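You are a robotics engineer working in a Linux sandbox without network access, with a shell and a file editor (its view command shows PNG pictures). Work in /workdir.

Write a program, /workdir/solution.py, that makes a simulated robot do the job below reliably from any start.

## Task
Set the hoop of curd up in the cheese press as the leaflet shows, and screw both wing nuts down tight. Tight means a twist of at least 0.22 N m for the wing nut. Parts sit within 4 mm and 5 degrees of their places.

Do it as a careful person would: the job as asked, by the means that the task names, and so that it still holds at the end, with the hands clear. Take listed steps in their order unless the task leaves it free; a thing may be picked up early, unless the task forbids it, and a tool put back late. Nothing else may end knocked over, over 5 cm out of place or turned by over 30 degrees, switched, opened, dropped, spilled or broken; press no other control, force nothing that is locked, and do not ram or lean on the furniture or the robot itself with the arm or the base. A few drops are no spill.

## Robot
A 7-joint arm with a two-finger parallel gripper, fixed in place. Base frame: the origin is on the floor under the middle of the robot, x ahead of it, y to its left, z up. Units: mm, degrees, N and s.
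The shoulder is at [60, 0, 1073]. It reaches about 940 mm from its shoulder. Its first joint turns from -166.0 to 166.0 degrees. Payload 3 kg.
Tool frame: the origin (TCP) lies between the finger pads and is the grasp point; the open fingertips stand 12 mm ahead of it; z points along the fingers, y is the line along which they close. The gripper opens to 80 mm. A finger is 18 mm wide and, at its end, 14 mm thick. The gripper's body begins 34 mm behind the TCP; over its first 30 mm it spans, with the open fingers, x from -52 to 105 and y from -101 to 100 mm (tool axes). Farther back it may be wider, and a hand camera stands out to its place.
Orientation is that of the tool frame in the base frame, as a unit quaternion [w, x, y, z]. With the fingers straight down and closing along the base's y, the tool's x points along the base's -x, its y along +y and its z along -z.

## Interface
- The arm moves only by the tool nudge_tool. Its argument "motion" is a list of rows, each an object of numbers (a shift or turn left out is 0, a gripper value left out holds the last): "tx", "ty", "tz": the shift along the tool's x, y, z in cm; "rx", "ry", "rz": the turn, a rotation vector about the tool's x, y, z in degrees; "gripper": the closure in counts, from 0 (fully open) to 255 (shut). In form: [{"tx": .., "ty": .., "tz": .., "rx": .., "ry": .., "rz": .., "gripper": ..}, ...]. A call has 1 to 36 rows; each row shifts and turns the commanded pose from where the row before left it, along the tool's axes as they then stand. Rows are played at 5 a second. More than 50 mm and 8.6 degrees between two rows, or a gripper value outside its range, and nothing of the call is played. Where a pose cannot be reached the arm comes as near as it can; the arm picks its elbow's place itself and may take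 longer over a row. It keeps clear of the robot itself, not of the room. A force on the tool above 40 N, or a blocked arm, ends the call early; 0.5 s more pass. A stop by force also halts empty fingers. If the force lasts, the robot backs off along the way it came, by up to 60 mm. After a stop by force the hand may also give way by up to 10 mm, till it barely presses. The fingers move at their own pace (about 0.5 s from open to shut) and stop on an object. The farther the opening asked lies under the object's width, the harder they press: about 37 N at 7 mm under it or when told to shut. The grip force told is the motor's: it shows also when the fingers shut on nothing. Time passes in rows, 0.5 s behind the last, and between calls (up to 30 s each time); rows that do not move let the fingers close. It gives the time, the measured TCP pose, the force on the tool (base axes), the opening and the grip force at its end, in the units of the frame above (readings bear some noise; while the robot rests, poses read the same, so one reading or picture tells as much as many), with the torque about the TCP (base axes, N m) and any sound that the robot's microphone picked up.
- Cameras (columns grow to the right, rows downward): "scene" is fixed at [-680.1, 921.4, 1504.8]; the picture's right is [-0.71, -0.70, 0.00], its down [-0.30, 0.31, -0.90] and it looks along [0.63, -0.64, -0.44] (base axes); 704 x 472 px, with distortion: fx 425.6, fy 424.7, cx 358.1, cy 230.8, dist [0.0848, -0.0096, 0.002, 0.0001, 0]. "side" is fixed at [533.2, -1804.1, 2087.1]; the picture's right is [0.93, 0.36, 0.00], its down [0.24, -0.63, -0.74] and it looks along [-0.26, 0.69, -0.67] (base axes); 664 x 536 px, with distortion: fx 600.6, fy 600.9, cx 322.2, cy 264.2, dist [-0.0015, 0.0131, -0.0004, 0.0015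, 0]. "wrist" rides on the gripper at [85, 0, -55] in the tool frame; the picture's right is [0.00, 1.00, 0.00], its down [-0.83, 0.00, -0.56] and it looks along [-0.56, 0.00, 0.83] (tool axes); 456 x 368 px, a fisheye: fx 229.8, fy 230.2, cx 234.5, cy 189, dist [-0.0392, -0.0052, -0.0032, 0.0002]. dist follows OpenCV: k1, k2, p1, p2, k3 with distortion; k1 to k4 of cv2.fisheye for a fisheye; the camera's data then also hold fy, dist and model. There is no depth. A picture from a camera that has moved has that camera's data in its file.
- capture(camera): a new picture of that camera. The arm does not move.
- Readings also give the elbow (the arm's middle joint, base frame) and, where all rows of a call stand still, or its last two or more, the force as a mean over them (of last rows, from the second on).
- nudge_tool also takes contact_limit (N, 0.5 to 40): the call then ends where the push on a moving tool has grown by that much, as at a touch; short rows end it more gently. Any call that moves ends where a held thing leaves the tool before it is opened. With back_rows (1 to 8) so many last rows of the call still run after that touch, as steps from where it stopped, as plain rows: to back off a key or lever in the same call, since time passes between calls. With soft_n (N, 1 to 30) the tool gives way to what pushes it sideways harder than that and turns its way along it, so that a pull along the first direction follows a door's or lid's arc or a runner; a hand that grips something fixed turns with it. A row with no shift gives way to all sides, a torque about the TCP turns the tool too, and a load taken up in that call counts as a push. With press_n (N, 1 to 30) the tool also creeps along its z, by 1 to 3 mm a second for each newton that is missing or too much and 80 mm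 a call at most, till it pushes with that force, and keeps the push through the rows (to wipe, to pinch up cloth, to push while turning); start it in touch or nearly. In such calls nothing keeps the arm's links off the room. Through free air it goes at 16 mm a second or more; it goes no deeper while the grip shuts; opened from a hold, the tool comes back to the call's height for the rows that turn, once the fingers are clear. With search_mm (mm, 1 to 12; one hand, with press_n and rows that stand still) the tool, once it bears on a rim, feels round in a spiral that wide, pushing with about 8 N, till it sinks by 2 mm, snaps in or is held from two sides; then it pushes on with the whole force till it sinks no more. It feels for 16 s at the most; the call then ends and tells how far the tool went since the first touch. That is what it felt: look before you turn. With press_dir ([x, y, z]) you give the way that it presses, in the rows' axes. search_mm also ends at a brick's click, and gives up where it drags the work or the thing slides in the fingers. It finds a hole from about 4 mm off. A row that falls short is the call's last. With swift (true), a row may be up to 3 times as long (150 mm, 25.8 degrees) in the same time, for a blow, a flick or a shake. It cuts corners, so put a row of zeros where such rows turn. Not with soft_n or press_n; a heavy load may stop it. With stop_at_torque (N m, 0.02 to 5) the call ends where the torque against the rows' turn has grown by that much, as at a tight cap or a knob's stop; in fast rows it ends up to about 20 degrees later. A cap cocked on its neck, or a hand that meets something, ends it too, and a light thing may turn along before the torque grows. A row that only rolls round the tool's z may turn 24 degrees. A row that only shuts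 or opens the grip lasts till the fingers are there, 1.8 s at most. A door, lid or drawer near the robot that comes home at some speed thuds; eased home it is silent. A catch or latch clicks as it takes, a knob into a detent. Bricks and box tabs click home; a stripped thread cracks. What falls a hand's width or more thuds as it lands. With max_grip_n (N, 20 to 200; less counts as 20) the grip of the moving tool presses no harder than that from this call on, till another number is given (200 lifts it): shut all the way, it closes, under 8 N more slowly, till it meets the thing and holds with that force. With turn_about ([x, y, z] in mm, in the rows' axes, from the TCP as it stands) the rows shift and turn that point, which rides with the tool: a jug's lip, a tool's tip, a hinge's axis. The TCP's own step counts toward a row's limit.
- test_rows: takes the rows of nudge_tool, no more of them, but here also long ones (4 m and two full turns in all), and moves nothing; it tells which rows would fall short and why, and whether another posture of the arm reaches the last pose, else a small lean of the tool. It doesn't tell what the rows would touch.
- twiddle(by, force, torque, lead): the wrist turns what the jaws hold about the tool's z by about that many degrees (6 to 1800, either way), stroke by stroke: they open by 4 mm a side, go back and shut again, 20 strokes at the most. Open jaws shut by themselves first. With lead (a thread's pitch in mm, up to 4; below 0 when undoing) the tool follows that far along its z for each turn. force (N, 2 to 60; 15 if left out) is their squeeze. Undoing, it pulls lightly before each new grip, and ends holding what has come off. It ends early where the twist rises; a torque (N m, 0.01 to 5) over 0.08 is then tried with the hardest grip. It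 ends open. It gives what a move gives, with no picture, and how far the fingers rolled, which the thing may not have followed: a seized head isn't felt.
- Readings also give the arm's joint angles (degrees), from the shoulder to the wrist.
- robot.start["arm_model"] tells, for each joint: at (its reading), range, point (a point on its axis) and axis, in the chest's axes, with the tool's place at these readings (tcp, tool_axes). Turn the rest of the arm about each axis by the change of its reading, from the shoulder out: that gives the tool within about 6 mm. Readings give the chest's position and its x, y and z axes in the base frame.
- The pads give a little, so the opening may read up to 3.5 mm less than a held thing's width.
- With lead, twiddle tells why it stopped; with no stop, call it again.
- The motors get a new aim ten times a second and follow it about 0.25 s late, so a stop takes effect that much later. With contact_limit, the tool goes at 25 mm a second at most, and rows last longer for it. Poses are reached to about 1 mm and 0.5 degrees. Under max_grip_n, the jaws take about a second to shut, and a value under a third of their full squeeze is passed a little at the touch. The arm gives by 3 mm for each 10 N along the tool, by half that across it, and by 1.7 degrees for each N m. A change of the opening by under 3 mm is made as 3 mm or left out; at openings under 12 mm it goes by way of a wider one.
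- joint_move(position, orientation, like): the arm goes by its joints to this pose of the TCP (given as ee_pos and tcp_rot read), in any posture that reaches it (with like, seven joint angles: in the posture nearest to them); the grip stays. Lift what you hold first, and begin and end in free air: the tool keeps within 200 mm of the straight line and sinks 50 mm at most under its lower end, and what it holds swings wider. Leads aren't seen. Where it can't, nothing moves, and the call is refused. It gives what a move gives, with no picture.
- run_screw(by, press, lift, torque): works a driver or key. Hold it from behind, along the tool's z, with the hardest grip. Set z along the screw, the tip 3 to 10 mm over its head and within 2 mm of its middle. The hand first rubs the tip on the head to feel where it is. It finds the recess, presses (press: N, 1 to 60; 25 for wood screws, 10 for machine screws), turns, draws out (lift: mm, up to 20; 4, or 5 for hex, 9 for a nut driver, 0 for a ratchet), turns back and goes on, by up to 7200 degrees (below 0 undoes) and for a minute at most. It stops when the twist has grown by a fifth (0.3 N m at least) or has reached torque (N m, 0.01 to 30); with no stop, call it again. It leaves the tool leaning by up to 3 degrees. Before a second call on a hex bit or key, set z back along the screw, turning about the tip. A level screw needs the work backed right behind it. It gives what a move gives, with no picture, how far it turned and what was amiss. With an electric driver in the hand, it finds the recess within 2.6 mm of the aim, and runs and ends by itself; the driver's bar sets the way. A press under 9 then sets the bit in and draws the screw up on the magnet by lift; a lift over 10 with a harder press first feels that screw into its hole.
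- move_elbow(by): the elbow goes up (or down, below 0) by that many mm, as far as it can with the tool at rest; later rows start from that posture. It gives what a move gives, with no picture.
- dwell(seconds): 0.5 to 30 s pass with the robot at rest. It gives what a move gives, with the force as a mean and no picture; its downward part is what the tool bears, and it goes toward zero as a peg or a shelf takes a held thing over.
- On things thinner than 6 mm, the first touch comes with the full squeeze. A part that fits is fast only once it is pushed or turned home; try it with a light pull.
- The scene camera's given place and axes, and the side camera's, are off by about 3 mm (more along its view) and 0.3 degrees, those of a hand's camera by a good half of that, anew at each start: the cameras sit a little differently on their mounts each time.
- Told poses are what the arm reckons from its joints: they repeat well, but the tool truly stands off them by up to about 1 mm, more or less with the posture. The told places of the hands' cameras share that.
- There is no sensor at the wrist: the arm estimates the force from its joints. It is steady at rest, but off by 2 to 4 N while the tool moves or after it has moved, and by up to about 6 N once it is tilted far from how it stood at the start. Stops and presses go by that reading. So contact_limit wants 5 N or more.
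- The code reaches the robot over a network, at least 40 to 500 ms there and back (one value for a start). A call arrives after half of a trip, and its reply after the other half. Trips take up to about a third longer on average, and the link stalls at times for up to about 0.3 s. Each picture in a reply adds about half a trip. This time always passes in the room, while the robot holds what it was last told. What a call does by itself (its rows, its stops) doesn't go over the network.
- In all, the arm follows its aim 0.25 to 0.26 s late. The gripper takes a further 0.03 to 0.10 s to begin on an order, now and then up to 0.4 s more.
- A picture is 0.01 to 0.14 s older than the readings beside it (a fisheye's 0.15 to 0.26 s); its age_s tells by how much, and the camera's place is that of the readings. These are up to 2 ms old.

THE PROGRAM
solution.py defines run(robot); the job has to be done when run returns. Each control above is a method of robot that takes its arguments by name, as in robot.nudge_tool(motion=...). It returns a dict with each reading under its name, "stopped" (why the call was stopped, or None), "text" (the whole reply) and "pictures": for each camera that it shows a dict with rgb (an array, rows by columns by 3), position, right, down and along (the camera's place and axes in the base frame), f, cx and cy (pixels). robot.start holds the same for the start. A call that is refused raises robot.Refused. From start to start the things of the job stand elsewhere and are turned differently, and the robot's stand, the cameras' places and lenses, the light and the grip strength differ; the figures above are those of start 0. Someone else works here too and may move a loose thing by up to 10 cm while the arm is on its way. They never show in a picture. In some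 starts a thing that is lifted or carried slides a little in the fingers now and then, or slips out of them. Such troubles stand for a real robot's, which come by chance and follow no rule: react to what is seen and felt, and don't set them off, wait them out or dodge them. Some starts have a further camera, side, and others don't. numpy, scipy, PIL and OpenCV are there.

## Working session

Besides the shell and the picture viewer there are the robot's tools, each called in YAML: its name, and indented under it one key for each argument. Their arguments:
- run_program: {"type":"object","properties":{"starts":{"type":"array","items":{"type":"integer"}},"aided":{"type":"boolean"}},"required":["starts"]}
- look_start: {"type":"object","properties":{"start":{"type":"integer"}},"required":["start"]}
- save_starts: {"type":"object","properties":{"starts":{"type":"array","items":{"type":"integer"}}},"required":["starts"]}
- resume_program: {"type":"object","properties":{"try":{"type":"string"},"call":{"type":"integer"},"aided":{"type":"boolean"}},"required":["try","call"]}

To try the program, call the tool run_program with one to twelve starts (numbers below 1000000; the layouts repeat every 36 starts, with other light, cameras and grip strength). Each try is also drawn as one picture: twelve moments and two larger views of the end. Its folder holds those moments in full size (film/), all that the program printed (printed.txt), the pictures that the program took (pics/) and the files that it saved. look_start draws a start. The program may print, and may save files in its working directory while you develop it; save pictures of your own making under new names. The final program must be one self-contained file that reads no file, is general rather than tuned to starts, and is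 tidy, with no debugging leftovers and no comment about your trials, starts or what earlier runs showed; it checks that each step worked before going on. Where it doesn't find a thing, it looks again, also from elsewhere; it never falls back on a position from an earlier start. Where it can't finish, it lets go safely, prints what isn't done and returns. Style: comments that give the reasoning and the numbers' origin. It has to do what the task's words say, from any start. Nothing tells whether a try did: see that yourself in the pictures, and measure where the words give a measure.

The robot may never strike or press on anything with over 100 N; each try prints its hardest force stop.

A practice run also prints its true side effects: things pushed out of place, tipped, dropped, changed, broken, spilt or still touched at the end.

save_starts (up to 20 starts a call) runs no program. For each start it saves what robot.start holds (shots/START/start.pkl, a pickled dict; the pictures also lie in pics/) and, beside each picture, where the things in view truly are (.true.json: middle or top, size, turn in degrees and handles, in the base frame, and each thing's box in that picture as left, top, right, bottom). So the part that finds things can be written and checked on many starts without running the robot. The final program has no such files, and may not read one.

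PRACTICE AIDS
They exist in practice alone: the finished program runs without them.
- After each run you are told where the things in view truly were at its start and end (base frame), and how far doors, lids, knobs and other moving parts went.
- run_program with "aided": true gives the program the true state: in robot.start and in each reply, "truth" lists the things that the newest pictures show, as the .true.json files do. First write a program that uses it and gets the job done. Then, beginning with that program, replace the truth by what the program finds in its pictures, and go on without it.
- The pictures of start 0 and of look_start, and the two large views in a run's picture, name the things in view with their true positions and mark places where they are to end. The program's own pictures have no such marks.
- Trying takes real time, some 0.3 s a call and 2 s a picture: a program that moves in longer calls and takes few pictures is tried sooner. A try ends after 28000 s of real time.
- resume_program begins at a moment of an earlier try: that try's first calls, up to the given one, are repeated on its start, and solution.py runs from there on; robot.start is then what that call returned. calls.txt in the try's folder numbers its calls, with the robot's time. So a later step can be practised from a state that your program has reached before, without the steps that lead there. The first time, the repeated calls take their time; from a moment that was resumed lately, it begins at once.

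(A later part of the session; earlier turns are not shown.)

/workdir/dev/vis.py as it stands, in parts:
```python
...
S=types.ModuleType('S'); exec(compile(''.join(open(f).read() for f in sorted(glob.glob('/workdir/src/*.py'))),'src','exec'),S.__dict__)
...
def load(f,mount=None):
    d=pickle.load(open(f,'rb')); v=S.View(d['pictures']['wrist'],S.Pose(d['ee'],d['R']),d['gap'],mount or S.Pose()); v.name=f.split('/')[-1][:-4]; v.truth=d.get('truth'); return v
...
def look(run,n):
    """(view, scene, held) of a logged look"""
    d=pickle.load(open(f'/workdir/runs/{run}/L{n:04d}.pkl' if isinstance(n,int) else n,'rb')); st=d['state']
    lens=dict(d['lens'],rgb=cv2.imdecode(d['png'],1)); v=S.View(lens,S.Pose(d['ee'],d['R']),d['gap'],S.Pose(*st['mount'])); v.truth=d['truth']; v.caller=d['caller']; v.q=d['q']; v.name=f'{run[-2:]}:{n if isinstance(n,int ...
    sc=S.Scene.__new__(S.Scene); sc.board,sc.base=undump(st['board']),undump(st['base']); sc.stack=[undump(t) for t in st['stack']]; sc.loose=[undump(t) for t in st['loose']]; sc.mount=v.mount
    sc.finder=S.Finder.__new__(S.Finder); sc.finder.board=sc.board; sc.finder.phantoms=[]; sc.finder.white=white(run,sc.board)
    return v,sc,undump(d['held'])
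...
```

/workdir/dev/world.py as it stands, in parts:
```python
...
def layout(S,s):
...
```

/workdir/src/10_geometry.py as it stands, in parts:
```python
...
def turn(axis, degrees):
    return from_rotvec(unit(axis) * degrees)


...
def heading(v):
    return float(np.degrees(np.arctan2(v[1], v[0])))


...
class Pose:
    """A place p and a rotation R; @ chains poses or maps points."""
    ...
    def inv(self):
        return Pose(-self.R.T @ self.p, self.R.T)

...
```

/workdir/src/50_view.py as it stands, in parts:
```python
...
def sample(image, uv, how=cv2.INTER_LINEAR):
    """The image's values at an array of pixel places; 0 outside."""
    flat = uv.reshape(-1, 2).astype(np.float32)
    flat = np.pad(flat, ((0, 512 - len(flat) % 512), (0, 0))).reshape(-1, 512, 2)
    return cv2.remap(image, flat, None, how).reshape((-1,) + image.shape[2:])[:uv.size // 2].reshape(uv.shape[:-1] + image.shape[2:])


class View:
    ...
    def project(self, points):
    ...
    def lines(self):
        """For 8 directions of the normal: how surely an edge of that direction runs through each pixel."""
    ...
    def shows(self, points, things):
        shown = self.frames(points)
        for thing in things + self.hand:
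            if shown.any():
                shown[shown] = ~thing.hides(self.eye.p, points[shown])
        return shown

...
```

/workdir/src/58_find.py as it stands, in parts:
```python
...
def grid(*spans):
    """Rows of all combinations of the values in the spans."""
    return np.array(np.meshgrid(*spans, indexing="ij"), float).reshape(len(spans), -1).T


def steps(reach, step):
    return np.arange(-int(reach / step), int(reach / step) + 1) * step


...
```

```bash
cd /workdir; sed -n 291,560p src/80_job.py
```

```text
            arm.line(arm.aim + Z * (tool.p[2] + end - arm.tool.p[2]), mm=3, contact_limit=TOUCH)
            self.check_grip()
            before, over = over, arm.tool.p[2] - tool.p[2]
            if over < (min(3.0, 0.5 * seat.depth) if seat.in_press else 5):
                return True
            stalls += over > before - 3
            if over > seat.depth - 4.5 and not searched:
                searched = True
                arm.play([arm.aim] * 2, press_n=3, search_mm=4, press_dir=(arm.aim.R.T @ -Z).tolist())
        # What is well on its rod, but canted by the grip, slides home when it is let go.
        return seat.in_press and kind in (SPRING, COLLAR) and over < seat.depth - 8

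    def lift(self, z):
        """Raise the hand gently, since what sticks on the rods would lift the press. True if it came up."""
        arm = self.arm
        return any(arm.line(arm.aim + Z * (z - arm.aim.p[2]), mm=5, contact_limit=TOUCH + 1) for _ in range(4))

    def set_down(self, step, seat):
        """Bring the held part to rest in a seat. The hand still holds it."""
        for _ in range(4):
            tool, seat = self.line_up(step, seat)
            if self.lower(tool, seat) or not self.lift(seat.hover(tool).p[2]):
                return seat
        raise Trouble(f"the {seat.kind.name} doesn't go into its place")

    def let_go(self, seat):
        """Open the hand and draw it back. Returns the part where it was left."""
        arm = self.arm
        thing = Thing(seat.kind, arm.tool @ self.held.pose)
        R = thing.pose.R if thing.tilt > 45 else swing(thing.pose.axis, Z) @ thing.pose.R
        if seat.in_press:
            thing.pose = Pose(level(thing.pose.p) + Z * seat.pose.p[2], R)
        else:
            thing = self.scene.finder.lay(seat.kind, R, thing.middle)
        self.held = None
        arm.line(arm.aim + Z * 0.7)     # so that the pads don't drag on it
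        arm.jaws(self.grip.release)
        arm.line(seat.away(arm.aim), mm=10)
        return thing

    def sits_right(self, step, thing, least=LIKELY):
        """Look at a part in the press, from elsewhere too if need be, and enter it there if it sits right."""
        scene, seen = self.scene, None
        x, y, _ = scene.board.pose.inv() @ thing.middle
        in_press = scene.base.pose.inv() @ thing.pose
        rides = thing.kind in RIDERS    # till the nuts are down, the bar's ends may be 7 mm up or down
        scene.stack.append(thing)
        for yaw in (None, 50, -50):
            for view in [scene.look()] if yaw is None else scene.look_from([(x, y - 15, 300, yaw, OPEN)]):
                scene.sight_press([view])
                score = scene.sight_seated([view], thing)
                off = thing.pose.p - scene.base.pose @ (step[1], 0, step[2])
                if score > least and norm(off[:2]) < 3.8 and abs(off[2]) < (9 if rides else 3.5) and thing.tilt < (15 if rides else 4.5):
                    return True
                seen = Thing(thing.kind, thing.pose) if score > SURE else seen
                thing.pose = scene.base.pose @ in_press
        scene.stack.remove(thing)
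        scene.loose += [seen] if seen else []
        return False

    def put_in(self, step):
        """Bring a part into the press; one that can't go straight in is first set down on the mat."""
        for _ in range(4):
            seat = self.pick(step)
            try:
                seat = self.set_down(step, seat)
            except Trouble:
                if not self.held and seat.in_press:     # it slipped out, maybe right over its seat
                    self.free_hand()
                    if self.sits_right(step, Thing(seat.kind, seat.pose), SURE):
                        return
                raise
            if seat.in_press and seat.kind is NUT:
                self.start_thread()
            thing = self.let_go(seat)
            if not seat.in_press:
                self.scene.loose.append(thing)
            elif self.sits_right(step, thing):
                return
            else:
                raise Trouble(f"the {thing.kind.name} doesn't sit right")
        raise Trouble(f"the {step[0].name} stays out of reach")

    # ------------------------------------------------------------ the nuts

    def start_thread(self):
        """Give the held nut half a turn about its own axis, so that it can't fall off the rod's end."""
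        arm, room = self.arm, self.scene.room()
        centre = arm.aim @ self.held.pose.p
        stroke = [Pose(centre - Z * PITCH * a / 360, spin(2, -a)) @ Pose(-centre) @ arm.aim for a in np.arange(1, 23) * 180 / 22]
        while stroke and room.trace(arm.q, stroke, 15) is None:
            stroke.pop()
        arm.play(stroke, stop_at_torque=0.5)

    def hover_nut(self, nut, lead=0):
        """Go over a nut on its rod, turned ahead of it by some degrees. Returns the pose to grip it at."""
        arm, room = self.arm, self.scene.room()
        tools = [Pose(nut.pose.p, spin(2, heading(nut.pose.R[:, 0]) - lead + a)) @ HUB_GRIP for a in (0, 180)]
        plans = [(plan[1][6], tool, plan[0]) for tool in tools
                 for plan in [room.plan(arm.q, arm.aim, [tool + Z * 45, tool], Body(arm.gap))] if plan]
        if not plans:
            raise Trouble("no way to a nut on its rod")
        _, tool, plan = min(plans, key=lambda p: abs(p[0] - arm.q[6]))
        arm.travel(plan)
        return tool

    def sight_nut(self, nut):
        """Look at a nut from two opposite sides, so that the camera's errors cancel. True if it is on its rod."""
        arm, scene = self.arm, self.scene
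        if norm(arm.aim.p - Z * 45 - nut.pose @ HUB_GRIP.p) > 10:
            self.hover_nut(nut)
        arm.jaws(40)
        views = [scene.look()]
        arm.play(arm.roll(np.clip(180 if arm.q[6] < -45 else -180, -190 - arm.q[6], 100 - arm.q[6]), 22.5))
        views.append(scene.look())
        scene.sight_press(views)
        return scene.sight_seated(views, nut) > LIKELY

    def grip_nut(self, nut, gap, lead=0):
        """Close the jaws round the hub of a nut that has just been sighted, down to an opening."""
        tool = self.hover_nut(nut, lead)
        self.approach(tool)
        self.arm.settle(tool)
        self.arm.jaws(gap)

    def wind(self, degrees, step, gap):
        """Turn the nut between the jaws, with a change of grip after each half turn. Tells how far, if the twist stopped it."""
        arm, turned = self.arm, 0.0
        while turned < degrees - 1:
            if arm.q[6] > 45:   # the wrist's last joint ends at 119 degrees; at 58 mm the jaws pass the wings
                back = arm.roll(-180, 22.5)
                arm.play([58] + back + [back[-1], gap])
            if not 15 < arm.gap < 30:
                raise Trouble("the hand lost the nut")
            stroke, before = min(degrees - turned, 36 * step, 70 - arm.q[6]), arm.tool
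            growth = max(0.15, BINDING - arm.torque[2])     # the stop counts from the reading at the call's start
            if not arm.play(arm.roll(stroke, step, PITCH * stroke / 360), stop_at_torque=growth) or arm.torque[2] > BINDING:
                return turned + (10 - twist(arm.tool.R @ before.R.T)) % 360 - 10
            turned += stroke
        return None

    def leave_nut(self, nut):
        arm = self.arm
        nut.pose = arm.tool @ HUB_GRIP.inv()
        arm.jaws(40)
        arm.line(arm.aim + Z * 45, mm=10)

    def run_down(self, nut):
        """Spin a nut down to its collar by count, and check by its height that it has taken the thread."""
        for _ in range(6):
            if not self.sight_nut(nut):
                self.scene.stack.remove(nut)
                raise Trouble("the nut isn't on its rod")
            over = (self.scene.base.pose.inv() @ nut.pose.p)[2] - COLLAR_TOP
            if over < 1.8:
                return
            self.grip_nut(nut, 0)
            self.wind((over - 0.5) / PITCH * 360 if nut in self.spun else FREE_RUN - 180, 22.5, 0)
            self.spun.append(nut)
            self.leave_nut(nut)
        raise Trouble("the nut doesn't take the thread")

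    def tighten(self, nut):
        """Turn a nut slowly by its wings till it binds hard. Tells how far it was turned.

        The jaws stay just clear of the hub, whose slipping in the pads would read like a tight nut. From
        about 0.9 N m the whole press turns on the mat; hence the small last steps, and the watch on it."""
        arm, scene, turned = self.arm, self.scene, 0.0
        if not self.sight_nut(nut):
            raise Trouble("a nut can't be seen on its rod")
        self.grip_nut(nut, WING_GAP, 30)
        press = scene.base.pose
        while turned < 1800:
            stroke = 12 if arm.torque[2] > 0.3 else 72
            stopped_at = self.wind(stroke, 2.0, WING_GAP)
            turned += stroke if stopped_at is None else stopped_at + 3
            for _ in range(0 if stopped_at is None else 6):
                arm.rest()
                if arm.torque[2] >= TIGHT:
                    break
                arm.play(arm.roll(0.6, 0.6))
            if arm.torque[2] > 0.3:
                scene.follow_press(scene.look(), nut.pose.p)
                if arm.torque[2] >= TIGHT or twist(press.R @ scene.base.pose.R.T) > 2.5:
                    self.leave_nut(nut)
                    return turned
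        self.leave_nut(nut)
        raise Trouble("a nut doesn't bind")

    # ------------------------------------------------------------ the whole

    def free_hand(self):
        """After trouble: set down what is held, open the jaws and draw back."""
        arm = self.arm
        for rest in (0, 90):
            for seat in self.rests(self.held, rest) if self.held else ():
                try:
                    if self.held:
                        self.scene.loose.append(self.let_go(self.set_down(None, seat)))
                except Trouble:
                    pass
        if self.held:       # no way to a free spot: lower it where it is, till it bears on something
            arm.line(arm.aim + Z * (self.scene.base.pose.p[2] - BOARD_THICK - arm.aim.p[2]), mm=5, contact_limit=TOUCH)
            self.held = None
            arm.jaws(self.grip.release)
        elif arm.reply["grasp_force"] > 10:     # still on a nut's hub
            arm.jaws(58)
        arm.line(arm.aim + arm.aim.axis * -30, mm=5, contact_limit=TOUCH + 4)

    def attempt(self, name, action, *arguments):
        """Do one thing; after trouble, look at everything anew and try again."""
        for tries_left in range(5, -1, -1):
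            try:
                return action(*arguments)
            except Trouble as trouble:
                print(f"{name}: {trouble}")
                self.free_hand()
                if not tries_left:
                    raise
                self.scene.survey()

    def do_step(self, number):
        stack = self.scene.stack
        if len(stack) == number:
            self.put_in(STEPS[number])
        if stack[number].kind is NUT:
            self.run_down(stack[number])

    def work(self):
        self.scene.begin()
        for number, step in enumerate(STEPS):
            self.attempt(step[0].name, self.do_step, number)
        # The bar rocks on the block, so both nuts bind together. One that turned on a good way after
        # the other was tightened may have shifted the stack, so then the other is tried again.
        for i, nut in enumerate(sorted(self.scene.stack[-2:], key=lambda t: -t.pose.p[2]) * 2):
            if self.attempt("tightening", self.tighten, nut) < 45 and i > 0:
                break

    def stand_clear(self):
        arm = self.arm
        if self.held:
            self.free_hand()
        if self.scene.base:
            room, body = self.scene.room(), Body(arm.gap)
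            plan = room.plan(arm.q, arm.aim, [room.hub(arm.aim, body) + Z * 30], body)
            if plan:
                arm.travel(plan[0])


def run(robot):
    job = Job(robot)
    try:
        job.work()
    except (Trouble, robot.Refused) as trouble:
        left = [step[0].name for step in STEPS[len(job.scene.stack):]] + ["tightening the nuts"]
        print(f"Stopped: {trouble}. Not done: {', '.join(left)}.")
    try:
        job.stand_clear()
    except (Trouble, robot.Refused) as trouble:
        print(f"The hand couldn't move away: {trouble}.")
```

```bash
cd /workdir; cat dev/log.py dev/mkres.py dev/fake.py dev/vis.py dev/build.py dev/lg.sh dev/tl.sh dev/ed.py
```

```text
# ---- DEV LOGGING (not part of the solution)
import pickle, time, traceback, sys
_NAMES={'press base':'BASE','drip pan':'PAN','drain cup':'CUP','cheese hoop':'HOOP','follower disc':'FOLLOWER','pusher block':'BLOCK','cross bar':'BAR','press spring':'SPRING','brass collar':'COLLAR','wing nut':'NUT'}
_L={'f':None,'n':0,'t':0,'truth':None,'looks':0,'job':None}
np.set_printoptions(precision=1,suppress=True,linewidth=200)
def _log(*a):
    if _L['f'] is None: _L['f']=open('log.txt','w')
    print(f"[{_L['n']:4d} {_L['t']:6.1f}]",*a,file=_L['f'],flush=True)
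def _dump(t): return None if t is None else (t.kind.name,t.pose.p.copy(),t.pose.R.copy())
def _state(sc): return dict(board=_dump(sc.board),base=_dump(sc.base),stack=[_dump(t) for t in sc.stack],loose=[_dump(t) for t in sc.loose],mount=(sc.mount.p.copy(),sc.mount.R.copy()))
def _err(t):
    if t is None: return 'None'
    c=[x for x in _L['truth'] or [] if globals().get(_NAMES.get(x['name'],'')) is t.kind]
    s=f"{t.kind.name} tilt{t.tilt:.1f}"
    if not c: return s+f' at{t.middle}'
    ref=t.middle if t.kind is not BASE else t.pose@(0,0,110)
    x=min(c,key=lambda x:norm(np.array(x['centre'])-ref)); d=ref-np.array(x['centre'])
    s+=f"/{x['tilt']} err{d}"
    if t.kind in(BASE,BAR,NUT) and t.tilt<45: s+=f" dyaw{(heading(t.pose.R[:,0])-x['yaw']+90)%180-90:.1f}"
    return s
class _Spy:
    def __init__(s,r): s.r=r; s.start=r.start; s.Refused=r.Refused
    def __getattr__(s,k):
        f=getattr(s.r,k)
        def g(**a):
            _L['n']+=1; rep=f(**a); _L['t']=rep.get('time_s',_L['t'])
            if k=='capture':
                _L['truth']=rep.get('truth'); _L['pic']=rep['pictures']
            elif rep.get('stopped') or 'search_mm' in a or k in('joint_move','move_elbow','twiddle'):
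                _log('  ',k,{x:y for x,y in a.items() if x not in('motion','position','orientation','like','press_dir')},'STOP',str(rep.get('stopped'))[:150],'F',rep['wrist_force'],'T',rep['ft_torque'],'gap',rep['finger_gap'],'q',np.round(rep['joint angles']))
            return rep
        return g
def _wrap(cls,name,show,before=None):
    f=getattr(cls,name)
    def g(self,*a,**k):
        t0=time.process_time()
        if before: before(self,a)
        try: r=f(self,*a,**k)
        except Trouble as e: _log(name,'TROUBLE',e); raise
        dt=time.process_time()-t0
        try: s=show(self,a,r)
        except Exception: s='logerr '+traceback.format_exc()
        if s is not None: _log(name,s,f'cpu{dt:.1f}' if dt>1.5 else '')
        return r
    setattr(cls,name,g)
def _look(sc,a,v):
    job=_L['job']; pic={k:x for k,x in v.lens.items() if k!='rgb'}
    pickle.dump(dict(lens=pic,png=cv2.imencode('.png',np.ascontiguousarray(v.lens['rgb']))[1],ee=v.tool.p,R=v.tool.R,gap=v.gap,truth=_L['truth'],state=_state(sc),held=_dump(job.held),q=sc.arm.q,caller=sys._getframe(2).f_code.co_name),open(f"L{_L['n']:04d}.pkl",'wb'))
_wrap(Scene,'look',_look)
_wrap(Scene,'begin',lambda s,a,r:f"mount {np.r_[s.mount.p,rotvec(s.mount.R)*10]} base {_err(s.base)}\n     "+'\n     '.join(_err(t) for t in s.loose))
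_wrap(Scene,'survey',lambda s,a,r:'\n     '+'\n     '.join(_err(t) for t in s.loose))
_wrap(Scene,'relocate',lambda s,a,r:_err(r)+('' if r is None else f' moved {norm(r.middle-a[0].middle):.1f}'))
_wrap(Scene,'sight_press',lambda s,a,r:f'{r} {_err(s.base)}')
_wrap(Scene,'sight_held',lambda s,a,r:f'score {r[1]:.2f} {_err(r[0])} slid {a[1].pose.gap_to(a[0].tool.inv()@r[0].pose)}')
_wrap(Scene,'sight_seated',lambda s,a,r:f'score {r:.2f} {_err(a[1])} in press {s.base.pose.inv()@a[1].pose.p}')
_wrap(Job,'decide',lambda s,a,r:'None' if not r else f"{r[0].kind.name} tilt{r[0].tilt:.0f} at{(s.scene.board.pose.inv()@r[0].middle)} lean{angle(r[1][3].axis,-Z):.0f} pitch{angle(r[1][0].tool.axis,-Z):.0f} cost{r[1][0].cost:.1f} gap{r[1][1]:.0f} press={r[2].in_press} steps{len(r[3])}")
_wrap(Job,'pick',lambda s,a,r:f'gap {s.arm.gap} F{s.arm.force}')
_wrap(Job,'lower',lambda s,a,r:f'{r} off {a[0].gap_to(s.arm.tool)} F{s.arm.force} gap {s.arm.gap} q{np.round(s.arm.q)}')
_wrap(Scene,'sight_rod',lambda s,a,r:f'{s.base.pose.R.T@r[1]} yaw {(twist(a[1].R@s.base.pose.R.T)+90)%180-90:.2f} tilt {angle(a[1].axis,Z):.1f} z {a[1].p[2]-s.base.pose.p[2]:.1f}')
_wrap(Scene,'follow_press',lambda s,a,r:f'T{s.arm.torque[2]} {_err(s.base)}')
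_wrap(Job,'thread_bar',lambda s,a,r:f'{r}')
_wrap(Job,'centre_bar',lambda s,a,r:f'{a[0]:.0f} {a[1]} F{s.arm.force}')
_wrap(Job,'wind',lambda s,a,r:f'{a} -> {r} T{s.arm.torque.tolist()} F{s.arm.force} gap {s.arm.gap} q7 {s.arm.q[6]}')
_wrap(Job,'start_thread',lambda s,a,r:f'T{s.arm.torque.tolist()} F{s.arm.force} q7 {s.arm.q[6]} held {s.held.pose.p}')
_wrap(Job,'grip_nut',lambda s,a,r:f'F{s.arm.force} gap {s.arm.gap} q{np.round(s.arm.q)}')
_wrap(Job,'sits_right',lambda s,a,r:None if r else 'False')
_wrap(Job,'tighten',lambda s,a,r:f'{r}')
_wrap(Job,'put_in',lambda s,a,r:f'==== done {a[0][0].name}',lambda s,a:pickle.dump(dict(_state(s.scene),white=s.scene.finder.white,aim=(s.arm.aim.p,s.arm.aim.R)),open(f"S{_L['n']:04d}.pkl",'wb')))
_wrap(Arm,'rest',lambda s,a,r:f'T{s.torque.tolist()}' if sys._getframe(2).f_code.co_name=='tighten' else None)
_init=Job.__init__
def _i(s,r): _L['job']=s; _init(s,r)
Job.__init__=_i
_run=run
def run(robot):
    try: _run(_Spy(robot))
    except Exception: _log(traceback.format_exc()); print(traceback.format_exc()[-120:])
    _log('END cpu',time.process_time())
# mkres.py RUN CALL : writes dev/_state.py, which makes Scene.begin restore the state logged at that call (build with: dev/log.py dev/_state.py)
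from vis import *
run,n=sys.argv[1],int(sys.argv[2]); f=f'/workdir/runs/{run}/S{n:04d}.pkl'
if os.path.exists(f): st=pickle.load(open(f,'rb'))
else: d=pickle.load(open(f.replace('/S','/L'),'rb')); st=dict(d['state'],aim=(d['ee'],d['R']),white=pickle.load(open(sorted(glob.glob(f'/workdir/runs/{run}/S*.pkl'))[0],'rb'))['white'])
def L(x): return x.tolist() if isinstance(x,np.ndarray) else [L(y) for y in x] if isinstance(x,(list,tuple)) else x
st={k:L(v) for k,v in st.items()}
st.setdefault('white',None); st['white']=st['white'] or white(run,undump(st['board'])).tolist()
open('/workdir/dev/_state.py','w').write(f'''
STATE={st!r}
def _restore(sc):
    K={{k.name:k for k in PARTS+[BASE,BOARD]}}; T=lambda d:Thing(K[d[0]],Pose(d[1],d[2]))
    sc.board,sc.base,sc.stack,sc.loose=T(STATE['board']),T(STATE['base']),[T(d) for d in STATE['stack']],[T(d) for d in STATE['loose']]
    sc.mount=Pose(*STATE['mount']); sc.finder=Finder.__new__(Finder); sc.finder.board=sc.board; sc.finder.phantoms=[]; sc.finder.white=np.array(STATE['white']); sc.arm.aim=Pose(*STATE['aim'])
Scene.begin=_restore
_ci=Chain.__init__
Chain.__init__=lambda s,st:_ci(s,dict(st,arm_model=MODEL))
''')
# kinematic stand-in with the truth as vision: tests the planning on a layout.  fake.py N [N...]
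from vis import *
class Fake:
    class Refused(Exception): pass
    def __init__(s,n):
        s.start=world.start(n); a=S.Arm(s); s.chain=a.chain; s.T=a.tool; s.q=a.q; s.gap=80; s.t=0; s.tq=0
    def rep(s,stop=None):
        x,y,z,w=S.Rotation.from_matrix(s.T.R).as_quat()
        return {'ee_pos':s.T.p,'tcp_rot':[w,x,y,z],'joint angles':s.q,'finger_gap':s.gap,'wrist_force':[0,0,0],'ft_torque':[0,0,s.tq],'stopped':stop,'text':'','time_s':round(s.t,1),'grasp_force':0}
    def nudge_tool(s,motion,**k):
        assert 0<len(motion)<=36
        for r in motion:
            p=np.array([r.get(c,0)*10 for c in('tx','ty','tz')]);v=np.array([r.get(c,0) for c in('rx','ry','rz')]); assert S.norm(p)<=50 and (S.norm(v)<=8.6 or S.norm(v[:2])<1e-6),(p,v)
            s.T=s.T@S.Pose(p,S.from_rotvec(v)); q=s.chain.follow(s.q,s.T); assert q is not None,('unreachable',s.q); s.q=q; s.t+=.2
            if 'gripper' in r: s.gap=80*(1-r['gripper']/255) if r['gripper']<255 else s.width(); s.t+=.4
            s.tq=0
            if k.get('stop_at_torque') and abs(v[2])<3: s.tq=.7; return s.rep('torque')
        s.t+=.7
        return s.rep()
    def joint_move(s,position,orientation,like):
        s.q=np.array(like); s.T=s.chain.forward(s.q)[0]; s.t+=4; s.log.append('JM'); return s.rep()
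    def dwell(s,seconds): s.t+=seconds; return s.rep()
def test(n):
    r=Fake(n%36); job=S.Job(r); sc=job.scene; b,P=world.layout(S,n); r.log=[]; rng=np.random.default_rng(n)
    for t in P:
        if t.kind is S.NUT and t.tilt>50:
            m=t.middle; R=t.pose.R@S.turn(S.Z,-15); t.pose=S.Pose(m-R@t.kind.middle,R)
    def begin():
        sc.board=b; sc.base=[t for t in P if t.kind is S.BASE][0]; sc.finder=S.Finder.__new__(S.Finder); sc.finder.board=b
        assert len(sc.overview())==3; sc.loose=[t for t in P if t is not sc.base]
        for t in sc.loose:
            if t.tilt<1 or t.tilt>50: t.pose=sc.finder.lay(t.kind,t.pose.R if t.tilt>50 or t.kind in(S.NUT,S.BAR) else np.eye(3),t.middle).pose
        if n>=36:
            for t in sc.loose:
                m=t.middle; t.pose=S.Pose(m+np.r_[rng.normal(0,1,2),rng.normal(0,.3)],S.spin(2,rng.normal(0,1.5)))@S.Pose(-m)@t.pose
            t=sc.loose[rng.integers(len(sc.loose))]
            for _ in range(30 if n>=72 and t.kind is not S.COLLAR else 0):
                new=sc.finder.lay(t.kind,t.pose.R if t.tilt>50 else S.swing(t.pose.axis,S.Z)@t.pose.R,t.middle+S.spin(2,rng.uniform(0,360))@S.X*rng.uniform(40,100)); pts=new.pose@t.kind.skin
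                if sc.finder.on_table(pts).all() and np.ptp(sc.finder.ground(pts))<1 and sc.room(t).tree.query(pts[pts[:,2]>pts[:,2].min()+3])[0].min()>10:
                    t.pose=new.pose; r.log.append(f'(moved {t.kind.name} {np.round(b.pose.inv()@t.middle)[:2]})'); break
    sc.begin=begin; sc.look=lambda:types.SimpleNamespace(tool=job.arm.tool,hand=[]); sc.relocate=lambda t,v:(r.log.append(f'INSP{len(v)}') if len(v)>1 else 0,t)[1]; sc.sight_press=lambda *a:True
    sc.sight_held=lambda v,h:(S.Thing(h.kind,v.tool@h.pose),1); sc.sight_seated=lambda v,t:1; sc.follow_press=lambda *a:None; sc.sight_rod=lambda v,b:(b.p,np.zeros(3))
    def fail():
        r.log.append('SURVEY'); sc.overview()
        if r.log.count('SURVEY')>2: raise SystemError
    sc.survey=fail; last=[0]; d0=job.decide
    def decide(*a):
        t0=time.time(); c=d0(*a)
        if not c: r.log.append('NOGRIP'); return c
        g=c[1][0]; last[0]=g.width; lean=S.angle(c[1][3].axis,-S.Z); dt=time.time()-t0
        tag=f"{c[0].kind.name.split()[-1][:4]}{'' if c[0].tilt<45 else '_L'}{'' if c[2].in_press else '>MAT'}:{lean:.0f}/{S.angle(g.tool.axis,-S.Z):.0f}"+(f'[{dt:.0f}s]' if dt>2.5 else '')
        if (lean>13 or dt>2.5 or not c[2].in_press) and tag not in r.log[-1:]: r.log.append(tag)
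        return c
    job.decide=decide; r.width=lambda:last[0] if not any(t.kind is S.NUT and S.norm(t.pose.p-r.T.p)<30 for t in sc.stack) else 19
    t0=time.time(); res='ok'
    try: job.work(); job.stand_clear()
    except SystemError: res='FAILED'
    except AssertionError as e: import traceback; res=f"ASSERT {e} {len(sc.stack)} {[f.name for f in traceback.extract_tb(e.__traceback__)]}"
    print(n,res,f'sim{r.t:.0f} cpu{time.time()-t0:.0f}',' '.join(r.log),flush=True)
for n in sys.argv[1:]: test(int(n))
import sys,time,glob,pickle,os; sys.path[:0]=['/workdir','/workdir/dev']
import numpy as np, cv2, types
np.set_printoptions(precision=2,suppress=True,linewidth=200)
S=types.ModuleType('S'); exec(compile(''.join(open(f).read() for f in sorted(glob.glob('/workdir/src/*.py'))),'src','exec'),S.__dict__)
import world
def load(f,mount=None):
    d=pickle.load(open(f,'rb')); v=S.View(d['pictures']['wrist'],S.Pose(d['ee'],d['R']),d['gap'],mount or S.Pose()); v.name=f.split('/')[-1][:-4]; v.truth=d.get('truth'); return v
def truths(v): return [world.convert(S,t) for t in v.truth if t['name'] in world.NAMES]
def draw(v,things,others=(),size=300,whole=False,dots=True,pad=8):
    pts=np.vstack([v.project((v.bare() if t.kind is S.FINGER else v).outline(t,[o for o in list(things)+list(others) if o is not t],2.0)[0]) for t in things])
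    if whole or not len(pts): c=np.array([228,184]);h=228
    else: c=((pts.min(0)+pts.max(0))/2).astype(int); h=int(max(np.ptp(pts,axis=0))/2+pad)
    z=size/(2*h); M=np.array([[z,0,-(c[0]-h)*z],[0,z,-(c[1]-h)*z]])
    im=cv2.warpAffine(np.ascontiguousarray(v.lens['rgb'][...,::-1]),M,(size,size),flags=cv2.INTER_CUBIC)
    for u in (pts@M[:,:2].T+M[:,2]) if dots else []: cv2.circle(im,(int(u[0]*8),int(u[1]*8)),6,(0,255,0),-1,cv2.LINE_AA,3)
    return im
def label(im,s): cv2.putText(im,s,(3,12),0,.42,(0,0,0),3); cv2.putText(im,s,(3,12),0,.42,(0,255,255),1); return im
def sheet(ims,name='a',w=6):
    ims=list(ims)
    while len(ims)%w: ims.append(ims[0]*0)
    cv2.imwrite(f'/workdir/view/{name}.png',np.vstack([np.hstack(ims[i:i+w]) for i in range(0,len(ims),w)]))
def mvec(m): return np.r_[m.p,S.rotvec(m.R)]
def mounter(p=None,spread=(1.5,1.5,2,.25,.25,.25)): return S.Mover([S.Thing(S.FINGER,p or S.Pose())],spread,centre=np.zeros(3))
KINDS={k.name:k for k in (S.BASE,S.PAN,S.CUP,S.HOOP,S.FOLLOWER,S.BLOCK,S.BAR,S.SPRING,S.COLLAR,S.NUT,S.BOARD)}
def undump(d): return d and S.Thing(KINDS[d[0]],S.Pose(d[1],d[2]))
def look(run,n):
    """(view, scene, held) of a logged look"""
    d=pickle.load(open(f'/workdir/runs/{run}/L{n:04d}.pkl' if isinstance(n,int) else n,'rb')); st=d['state']
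    lens=dict(d['lens'],rgb=cv2.imdecode(d['png'],1)); v=S.View(lens,S.Pose(d['ee'],d['R']),d['gap'],S.Pose(*st['mount'])); v.truth=d['truth']; v.caller=d['caller']; v.q=d['q']; v.name=f'{run[-2:]}:{n if isinstance(n,int) else int(n[-8:-4])}'
    sc=S.Scene.__new__(S.Scene); sc.board,sc.base=undump(st['board']),undump(st['base']); sc.stack=[undump(t) for t in st['stack']]; sc.loose=[undump(t) for t in st['loose']]; sc.mount=v.mount
    sc.finder=S.Finder.__new__(S.Finder); sc.finder.board=sc.board; sc.finder.phantoms=[]; sc.finder.white=white(run,sc.board)
    return v,sc,undump(d['held'])
_W={}
def white(run,board):
    if run not in _W:
        ds=[pickle.load(open(f,'rb')) for f in sorted(glob.glob(f'/workdir/runs/{run}/L*.pkl'))[:4]]
        b=undump(ds[-1]['state']['board'])
        _W[run]=S.Finder(b,[S.View(dict(d['lens'],rgb=cv2.imdecode(d['png'],1)),S.Pose(d['ee'],d['R']),d['gap']) for d in ds[:3]]).white
    return _W[run]
def looks(run,caller=None):
    for f in sorted(glob.glob(f'/workdir/runs/{run}/L*.pkl')):
        if caller is None or pickle.load(open(f,'rb'))['caller']==caller: yield look(run,f)
import sys,glob,pickle
"""build.py [extra files...] : concatenates src/*.py (+ extras) into solution.py"""
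s=''.join(open(f).read() for f in sorted(glob.glob('/workdir/src/*.py')))
for f in sys.argv[1:]:
    t=open(f).read()
    if 'MODEL' in t and 'MODEL=' not in s: s+='\nMODEL='+repr(pickle.load(open('/workdir/shots/0/start.pkl','rb'))['arm_model'])+'\n'
    s+=t
open('/workdir/solution.py','w').write(s)
#!/bin/bash
# lg.sh run from-pattern [n] : compact log
cut -c1-330 /workdir/runs/$1/log.txt | sed -e "s/stopped in row \([0-9]*\): the force.*/row \1/" -e 's/; the commanded pose is now the measured one//' -e 's/press base //' -e 's/nudge_tool //' -e 's/   */ /g' | cut -c1-170 | sed -n "/$2/,\$p" | head -${3:-60}
#!/bin/bash
# tl.sh RUN : compact log of the nut phase
grep -E "wind|rest T|tighten|sight_seated.*wing|UNDO|TROUBLE|Error|start_thread" /workdir/runs/$1/log.txt | sed -e 's/   */ /g' -e 's/np.float64//' -e 's/\(\.[0-9][0-9]\)[0-9]*/\1/g' -e 's/wing nut //' -e 's/sight_seated/see/' | awk '/rest T/{gsub(/.*, /,""); gsub(/\].*/,""); printf " %s",$0; next} {printf "\n%s", substr($0,1,/UNDO/?260:115)}'; echo
def sub(f,a,b):
    f='/workdir/'+f; s=open(f).read(); assert s.count(a)==1,(f,a,s.count(a)); open(f,'w').write(s.replace(a,b))
def between(f,a,b,new):
    """replace from the start of marker a up to (not including) marker b"""
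    f='/workdir/'+f; s=open(f).read(); assert s.count(a)==1,(a,s.count(a)); i=s.index(a); j=s.index(b,i+1); open(f,'w').write(s[:i]+new+s[j:])
```

```bash
cd /workdir; for s in 92 103 74 105; do echo == $s; dev/tl.sh 027_start$s | tail -25; done
```

```text
== 92
[ 406 563.4] see score 0.21 tilt0.9/0 err[ 116.9 -115.5 -3. ] dyaw-0.3 in press [-82.1 0. 207.6] 
[ 406 563.4] put_in TROUBLE the isn't in the fingers
[ 457 639.5] start_thread T[0.07, 0.2, -0.07] F[ 1.6 -2.5 -1.6] q7 96.5 held [-0. 1.5 14.1] 
[ 462 644.7] see score 0.71 tilt0.8/0 err[-0.4 -0.1 -0.2] dyaw-0.1 in press [-82.1 -0.2 216.4] 
[ 468 650.6] see score 0.59 tilt0.6/0 err[-0.8 0.2 0.5] dyaw-0.8 in press [-82.7 0.3 217.1] 
[ 498 722.1] wind (1800, 22.5, 0) -> None T[0.04, -0.01, 0.06] F[-1.1 0.9 0.1] gap 19.1 q7 -63.6 
[ 506 730.3] see score 0.52 tilt0.6/0 err[-1.1 1.1 0.6] dyaw-0.7 in press [-81.9 0.1 211. ] 
[ 513 738.0] see score 0.64 tilt0.4/0 err[-1.3 0.3 0.1] dyaw0.2 in press [ 83.1 0.4 210.2] 
[ 523 757.2] wind (72, 2.0, 22.0) -> None T[-0.03, -0.14, 0.06] F[-2.4 -0.3 -1. ] gap 22.4 q7 29.1 
[ 526 770.2] wind (72, 2.0, 22.0) -> None T[0.1, -0.24, 0.0] F[-2.6 0.3 -1.6] gap 22.4 q7 -75.2 
[ 527 779.0] wind (72, 2.0, 22.0) -> None T[0.13, -0.1, -0.08] F[-1.4 -0.3 -0.2] gap 22.4 q7 -6.0 
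[ 528 788.9] wind (72, 2.0, 22.0) -> None T[-0.1, 0.13, 0.19] F[0.3 0.6 0.5] gap 22.4 q7 63.8 
[ 530 801.9] wind (72, 2.0, 22.0) -> None T[0.02, 0.03, 0.16] F[-0.7 0.9 -0.2] gap 22.1 q7 -40.5 
[ 531 812.5] wind (72, 2.0, 22.0) -> None T[-0.09, -0.04, 0.12] F[-2. 0.6 1.1] gap 22.1 q7 29.0 
[ 532 815.2] wind (72, 2.0, 22.0) -> 17.27 T[0.06, 0.24, 0.21] F[ 0.3 0.7 -1.3] gap 19.5 q7 45.8  0.05 0.15 0.09 0.04 -0.01 -0.01
[ 546 834.0] wind (72, 2.0, 22.0) -> 14.72 T[0.2, 0.1, 1.1] F[-1.7 -1.6 -0.3] gap 21.1 q7 -110.0  1.06
[ 551 839.2] tighten 469.99 
[ 558 847.5] see score 0.61 tilt0.3/0 err[-0.1 0.6 0.4] dyaw0.0 in press [-81.8 -0.2 211.2] 
[ 566 870.1] wind (72, 2.0, 22.0) -> None T[-0.21, 0.1, 0.09] F[-0.2 2.5 -0.7] gap 20.8 q7 37.2 
[ 569 885.5] wind (72, 2.0, 22.0) -> None T[0.17, -0.17, 0.24] F[-2.1 0.3 -0.4] gap 20.8 q7 -66.8 
[ 570 893.6] wind (72, 2.0, 22.0) -> 54.71 T[0.13, 0.13, 0.19] F[-0.1 0.4 1.3] gap 21.4 q7 -14.2  0.19 0.36 0.49 0.54 0.64
[ 583 906.6] tighten 201.71 
[ 590 914.4] see score 0.65 tilt0.6/0 err[-1. 0.4 0.4] dyaw0.3 in press [ 81.9 -0.4 208.8] 
[ 600 927.4] wind (72, 2.0, 22.0) -> 15.19 T[0.19, 0.21, 1.09] F[ 0. 0.1 -0.6] gap 22.4 q7 -108.6  0.84
[ 605 932.7] tighten 18.19 
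== 103
[ 391 563.4] wind (1800, 22.5, 0) -> None T[0.13, 0.0, 0.01] F[ 0.4 -1.8 1.6] gap 19.0 q7 -76.0 
[ 399 571.3] see score 0.49 tilt0.3/0 err[ 0.8 0.1 -1.3] dyaw-1.8 in press [ 82.2 0.1 209.1] 
[ 436 632.9] start_thread T[-0.06, -0.02, 0.01] F[ 1.1 -2.7 -1.7] q7 99.2 held [ 0.2 -0. 14.5] 
[ 441 637.5] see score 0.74 tilt0.9/0 err[ 0.9 1. -1. ] dyaw-0.3 in press [-82.5 -0.7 215.5] 
[ 447 642.9] see score 0.58 tilt0.6/0 err[ 0.7 0.4 -1.7] dyaw-1.2 in press [-82.5 0.3 215. ] 
[ 476 715.0] wind (1800, 22.5, 0) -> None T[-0.12, 0.18, -0.04] F[ 0.4 -1. -0.6] gap 19.0 q7 -67.4 
[ 484 722.9] see score 0.57 tilt0.3/0 err[ 1.2 0.5 -1.7] dyaw-1.6 in press [-82.5 -0.2 209. ] 
[ 491 730.4] see score 0.58 tilt1.5/0 err[ 0.5 0.5 -2.1] dyaw-0.0 in press [ 82. -0.2 208.1] 
[ 501 748.8] wind (72, 2.0, 22.0) -> None T[-0.07, -0.08, -0.14] F[-0.7 0.3 -0.8] gap 22.3 q7 27.2 
[ 504 760.9] wind (72, 2.0, 22.0) -> None T[0.03, -0.01, -0.08] F[0.8 0.2 0.8] gap 22.4 q7 -75.7 
[ 505 769.1] wind (72, 2.0, 22.0) -> None T[-0.1, -0.04, -0.04] F[-1.2 -0.1 0.7] gap 22.8 q7 -7.0 
[ 506 777.4] wind (72, 2.0, 22.0) -> None T[-0.09, 0.14, 0.0] F[ 2. 0.4 -1. ] gap 23.0 q7 61.6 
[ 508 788.7] wind (72, 2.0, 22.0) -> None T[-0.25, 0.03, 0.03] F[0.7 2.2 1.7] gap 22.4 q7 -40.7 
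[ 509 798.1] wind (72, 2.0, 22.0) -> None T[-0.06, 0.03, 0.23] F[-2.1 -0.4 -0.7] gap 20.6 q7 26.9 
[ 510 801.5] wind (72, 2.0, 22.0) -> 24.46 T[-0.01, 0.09, 0.25] F[ 2. -0.9 -0.4] gap 21.2 q7 50.2  0.24 0.34 0.47 0.5 0.62
[ 523 813.9] tighten 459.46 
[ 530 821.7] see score 0.61 tilt0.5/0 err[ 0.5 0.5 -2. ] dyaw-0.7 in press [-82.6 -0. 208.6] 
[ 540 841.8] wind (72, 2.0, 22.0) -> None T[-0.29, -0.07, 0.1] F[-3.8 -0.2 0.9] gap 20.6 q7 27.7 
[ 543 857.0] wind (72, 2.0, 22.0) -> None T[-0.14, 0.23, 0.18] F[ 2.7 -1.7 -0.3] gap 22.4 q7 -74.8 
[ 544 859.8] wind (72, 2.0, 22.0) -> 18.21 T[-0.18, 0.1, 0.11] F[ 0.8 -1.3 1.7] gap 20.7 q7 -57.5  0.11 0.13 0.12 0.18 0.18 0.14
[ 557 874.8] wind (72, 2.0, 22.0) -> 26.77 T[-0.01, -0.12, 0.31] F[ 0. -0.3 1.7] gap 21.2 q7 -29.0  0.25 0.38 0.44 0.48 0.62
[ 570 887.1] tighten 194.99 
[ 577 895.0] see score 0.56 tilt0.4/0 err[ 1.4 -0.1 -1.5] dyaw0.1 in press [ 82.1 0. 207. ] 
[ 588 908.1] wind (72, 2.0, 22.0) -> 15.83 T[-0.22, 0.01, 0.39] F[ 1.1 1.7 -0.2] gap 22.4 q7 -118.1  1.01
[ 593 913.1] tighten 18.83 
== 74
[ 346 537.1] see score 0.48 tilt2.1/0 err[ 0.2 1.7 -1.9] dyaw1.5 in press [ 83. 0.5 214.6] 
[ 373 613.4] wind (1800, 22.5, 0) -> None T[0.3, 0.01, 0.01] F[ 0.8 -1.8 2.3] gap 19.2 q7 -98.3 
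[ 381 623.0] see score 0.45 tilt1.4/0 err[ 0.1 0.8 -2.5] dyaw1.4 in press [ 81.9 1.1 207.8] 
[ 417 687.2] start_thread T[0.03, -0.09, 0.1] F[-4.7 -3.6 0.9] q7 93.3 held [ 0.3 -0.7 14.4] 
[ 422 693.2] see score 0.74 tilt0.9/0 err[-0.6 1.8 -1.1] dyaw-0.6 in press [-82.1 -0.3 215.5] 
[ 428 700.5] see score 0.49 tilt1.9/0 err[ 0.1 1.1 -2.3] dyaw0.1 in press [-82.4 0.1 214.4] 
[ 458 780.5] wind (1800, 22.5, 0) -> None T[0.07, 0.15, -0.09] F[ 0.8 -1.6 3. ] gap 19.2 q7 -74.7 
[ 466 790.2] see score 0.46 tilt2.8/0 err[ 0.2 1.2 -2.7] dyaw0.7 in press [-82.3 0.4 207.9] 
[ 473 799.6] see score 0.39 tilt1.8/0 err[-0. 0.9 -2.5] dyaw1.7 in press [ 82. 1.5 208.1] 
[ 478 815.4] wind (72, 2.0, 22.0) -> None T[0.24, 0.11, 0.03] F[ 1. -2.1 0.3] gap 19.5 q7 1.8 
[ 481 828.4] wind (72, 2.0, 22.0) -> None T[0.38, 0.06, -0.06] F[ 0.4 -2.5 1.6] gap 22.5 q7 -100.4 
[ 482 837.6] wind (72, 2.0, 22.0) -> None T[0.21, 0.09, -0.05] F[ 0.7 -0.9 2.2] gap 22.5 q7 -32.1 
[ 483 845.6] wind (72, 2.0, 22.0) -> None T[0.3, 0.07, 0.08] F[ 1.3 -1.3 2.3] gap 22.0 q7 35.5 
[ 486 864.5] wind (72, 2.0, 22.0) -> None T[0.14, -0.1, 0.08] F[-1.5 -0.2 3.5] gap 19.5 q7 -67.1 
[ 487 874.1] wind (72, 2.0, 22.0) -> None T[0.21, 0.02, 0.1] F[ 0.4 -0.8 2.6] gap 19.5 q7 1.6 
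[ 488 875.9] wind (72, 2.0, 22.0) -> 6.39 T[0.1, 0.01, 0.17] F[ 0.7 -1.2 3.1] gap 19.8 q7 7.0  0.16 0.28 0.41 0.5 0.59 0.61
[ 503 893.8] tighten 441.39 
[ 510 903.3] see score 0.46 tilt1.1/0 err[ 0.5 1.3 -2.9] dyaw0.9 in press [-82.5 -0.4 207.6] 
[ 518 925.9] wind (72, 2.0, 22.0) -> None T[0.0, 0.09, 0.06] F[-2.9 -1.8 3.8] gap 19.5 q7 24.1 
[ 521 940.1] wind (72, 2.0, 22.0) -> None T[0.07, -0.01, 0.1] F[0.7 0. 2.2] gap 19.5 q7 -77.3 
[ 522 947.3] wind (72, 2.0, 22.0) -> 51.62 T[0.11, -0.12, 0.09] F[ 0.3 -1.8 1.6] gap 19.8 q7 -28.8  0.11 0.27 0.4 0.5 0.56 0.62
[ 537 965.2] tighten 198.62 
[ 544 973.6] see score 0.56 tilt1.2/0 err[ 0.9 2.4 -0.9] dyaw-1.2 in press [ 83.2 -0.4 207.9] 
[ 549 983.9] wind (72, 2.0, 22.0) -> 15.34 T[0.27, -0.18, 0.48] F[ 0.1 -0.8 2.7] gap 23.2 q7 -158.6  0.48 0.71
[ 556 992.5] tighten 18.34 
== 105
[ 346 642.1] see score 0.52 tilt0.7/0 err[ 0.6 0.8 -1.6] dyaw0.7 in press [ 83.6 -0.4 214.9] 
[ 375 724.1] wind (1800, 22.5, 0) -> None T[0.04, -0.16, -0.03] F[-1.2 0.8 0.4] gap 19.2 q7 -82.0 
[ 383 735.2] see score 0.47 tilt1.2/0 err[ 1.1 0.3 -1.7] dyaw-0.7 in press [ 82.5 -0.1 208.3] 
[ 442 871.7] start_thread T[0.15, 0.02, -0.15] F[-7.7 0.2 -0.1] q7 51.7 held [ 0.3 -0.5 14.3] 
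[ 447 878.4] see score 0.59 tilt2.4/0 err[ 1.1 0.4 -1.6] dyaw1.4 in press [-81.8 -0.2 214.9] 
[ 453 887.0] see score 0.57 tilt1.2/0 err[ 0.8 0.2 -1.3] dyaw-0.4 in press [-81.4 -0.2 215.5] 
[ 476 960.4] wind (1800, 22.5, 0) -> None T[0.04, -0.03, -0.11] F[-4.3 -0.4 -0.4] gap 19.2 q7 53.1 
[ 484 971.8] see score 0.55 tilt1.5/0 err[ 1.4 0.8 -1.4] dyaw-0.3 in press [-81.9 -0.6 208.8] 
[ 490 980.8] see score 0.54 tilt1.8/0 err[ 1.4 0.9 -1.6] dyaw0.1 in press [-81.8 -0.5 208.8] 
[ 501 1008.2] wind (72, 2.0, 22.0) -> None T[0.16, 0.07, -0.15] F[0.2 0.7 0.3] gap 22.3 q7 -20.4 
[ 502 1016.9] wind (72, 2.0, 22.0) -> None T[0.08, 0.0, -0.12] F[-0.2 -0.6 -1. ] gap 22.6 q7 48.6 
[ 504 1029.2] wind (72, 2.0, 22.0) -> None T[0.12, -0.1, -0.11] F[-3.7 -1.9 0.1] gap 22.0 q7 -54.8 
[ 505 1037.3] wind (72, 2.0, 22.0) -> None T[-0.19, 0.14, -0.13] F[1.1 1.5 0.8] gap 22.2 q7 14.1 
[ 508 1051.9] wind (72, 2.0, 22.0) -> None T[0.24, 0.14, -0.07] F[ 1.2 -2.7 -0.5] gap 22.6 q7 -88.8 
[ 509 1063.0] wind (72, 2.0, 22.0) -> None T[0.08, 0.03, -0.15] F[-0.7 -0.5 2.6] gap 22.9 q7 -20.8 
[ 510 1065.1] wind (72, 2.0, 22.0) -> 8.13 T[0.07, 0.07, -0.11] F[-1.2 0.2 -1.3] gap 21.9 q7 -12.9  -0.1 -0.11 -0.09 -0.09 0.0 0.01
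[ 526 1087.3] tighten 443.13 
[ 533 1098.3] see score 0.55 tilt1.0/0 err[ 1.3 0.6 -1.3] dyaw-0.5 in press [ 83. -0.4 208.8] 
[ 540 1127.3] wind (72, 2.0, 22.0) -> None T[0.1, -0.2, -0.18] F[-0.7 1. 1. ] gap 23.1 q7 -1.4 
[ 541 1138.7] wind (72, 2.0, 22.0) -> None T[0.02, -0.07, 0.1] F[0.4 1.2 0.3] gap 20.4 q7 63.8 
[ 543 1154.2] wind (72, 2.0, 22.0) -> 62.08 T[-0.08, -0.19, 0.23] F[-1.6 0.2 0.4] gap 20.0 q7 -43.8  0.27 0.43 0.57 0.67
[ 554 1169.6] tighten 209.08 
[ 561 1179.4] see score 0.62 tilt0.1/0 err[ 0.8 0.6 -1.6] dyaw0.2 in press [-81.6 -0.3 207. ] 
[ 572 1201.8] wind (72, 2.0, 22.0) -> 15.86 T[0.05, -0.1, 0.46] F[-0.8 0.5 0.4] gap 22.6 q7 -30.5  0.45 0.66
[ 579 1212.0] tighten 18.86 
```

```bash
cd /workdir/dev; export OMP_NUM_THREADS=1 OPENBLAS_NUM_THREADS=1; cat > t13.py <<'E'
from vis import *
for run in [os.path.basename(r) for r in sorted(glob.glob('/workdir/runs/018_*')+glob.glob('/workdir/runs/027_*'))]:
    fs=sorted(glob.glob(f'/workdir/runs/{run}/L*.pkl')); _,sc,_=look(run,fs[3]); vs=[look(run,f)[0] for f in fs[:3]]
    for v in vs: v.mount=sc.mount
    b=sc.board; true=None
    for f in fs:
        L=[t for t in pickle.load(open(f,'rb'))['truth'] or [] if t['name']=='leaflet']
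        if L: true=np.round(b.pose.inv()@np.array(L[0]['centre'],float)); yaw=L[0]['yaw']-S.heading(b.pose.R[:,0]); break
    out=[]
    for hid in ([],sc.press,sc.press+sc.loose):
        xs=S.steps(420,4); pts=b.pose@S.Pose((0,178,-12),S.turn(S.X,54))@S.grid(xs,np.arange(10,130,4),[0])
        num=np.zeros(len(pts));den=np.zeros(len(pts))
        for v in vs:
            w=v.shows(pts,hid); num+=w*S.sample(v.lines.max(0),v.project(pts)); den+=w
        prof=num.reshape(len(xs),-1).sum(1)/(den.reshape(len(xs),-1).sum(1)+1)
        win=[(prof[np.abs(xs-x)<210].sum(),x) for x in S.steps(140,4)]
        out.append(int(max(win)[1]))
    print(run[4:],'true',true,round((yaw+90)%180-90),out)
E
python3 t13.py; python3 - <<'E'
from vis import *
import json
for n in range(36):
    b,P=world.layout(S,n); L=None
    for f in glob.glob(f'/workdir/shots/{n}/**/*.true.json',recursive=True):
        d=json.load(open(f)); d=d if isinstance(d,list) else d.get('things',d)
        for t in d:
            if t['name']=='leaflet': L=t
    print(n, L and (np.round(b.pose.inv()@np.array(L['centre'],float)).tolist(), round((L['yaw']-S.heading(b.pose.R[:,0])+90)%180-90), L.get('tilt')), end=' | ')
E
```

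```text
start38 true [-31. 276. 121.] 0 [-32, -32, -32]
start47 true [-42. 272. 121.] -1 [-48, -48, -48]
start56 true [  6. 267. 121.] 1 [8, 8, 8]
start57 true [ 86. 274. 121.] -2 [84, 84, 84]
start63 true [-67. 271. 121.] -2 [-72, -72, -72]
start64 true [ 15. 266. 121.] 1 [12, 12, 12]
start69 true [-24. 268. 121.] 2 [-28, -28, -28]
start72 true [-47. 270. 121.] 3 [-48, -48, -48]
start103 true [-84. 273. 121.] 1 [-88, -88, -88]
start105 true [-24. 268. 121.] 2 [-28, -28, -28]
start74 true [-30. 274. 121.] 0 [-28, -28, -28]
start78 true [ 18. 274. 121.] 1 [20, 20, 20]
start83 true [-39. 271. 121.] -1 [-44, -44, -44]
start92 true [  9. 267. 121.] 1 [8, 8, 8]
start93 true [ 87. 275. 121.] -2 [80, 80, 80]
start96 true [-38. 277. 121.] -2 [-40, -40, -40]
0 None | 1 None | 2 None | 3 ([-44.0, 271.0, 121.0], 2, 0) | 4 None | 5 None | 6 None | 7 None | 8 None | 9 None | 10 ([-22.0, 278.0, 121.0], 3, 0) | 11 None | 12 None | 13 None | 14 None | 15 None | 16 None | 17 None | 18 None | 19 None | 20 None | 21 None | 22 None | 23 None | 24 None | 25 None | 26 None | 27 ([-66.0, 270.0, 121.0], -2, 0) | 28 None | 29 None | 30 None | 31 None | 32 ([-16.0, 278.0, 121.0], 2, 0) | 33 None | 34 None | 35 None | 
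```

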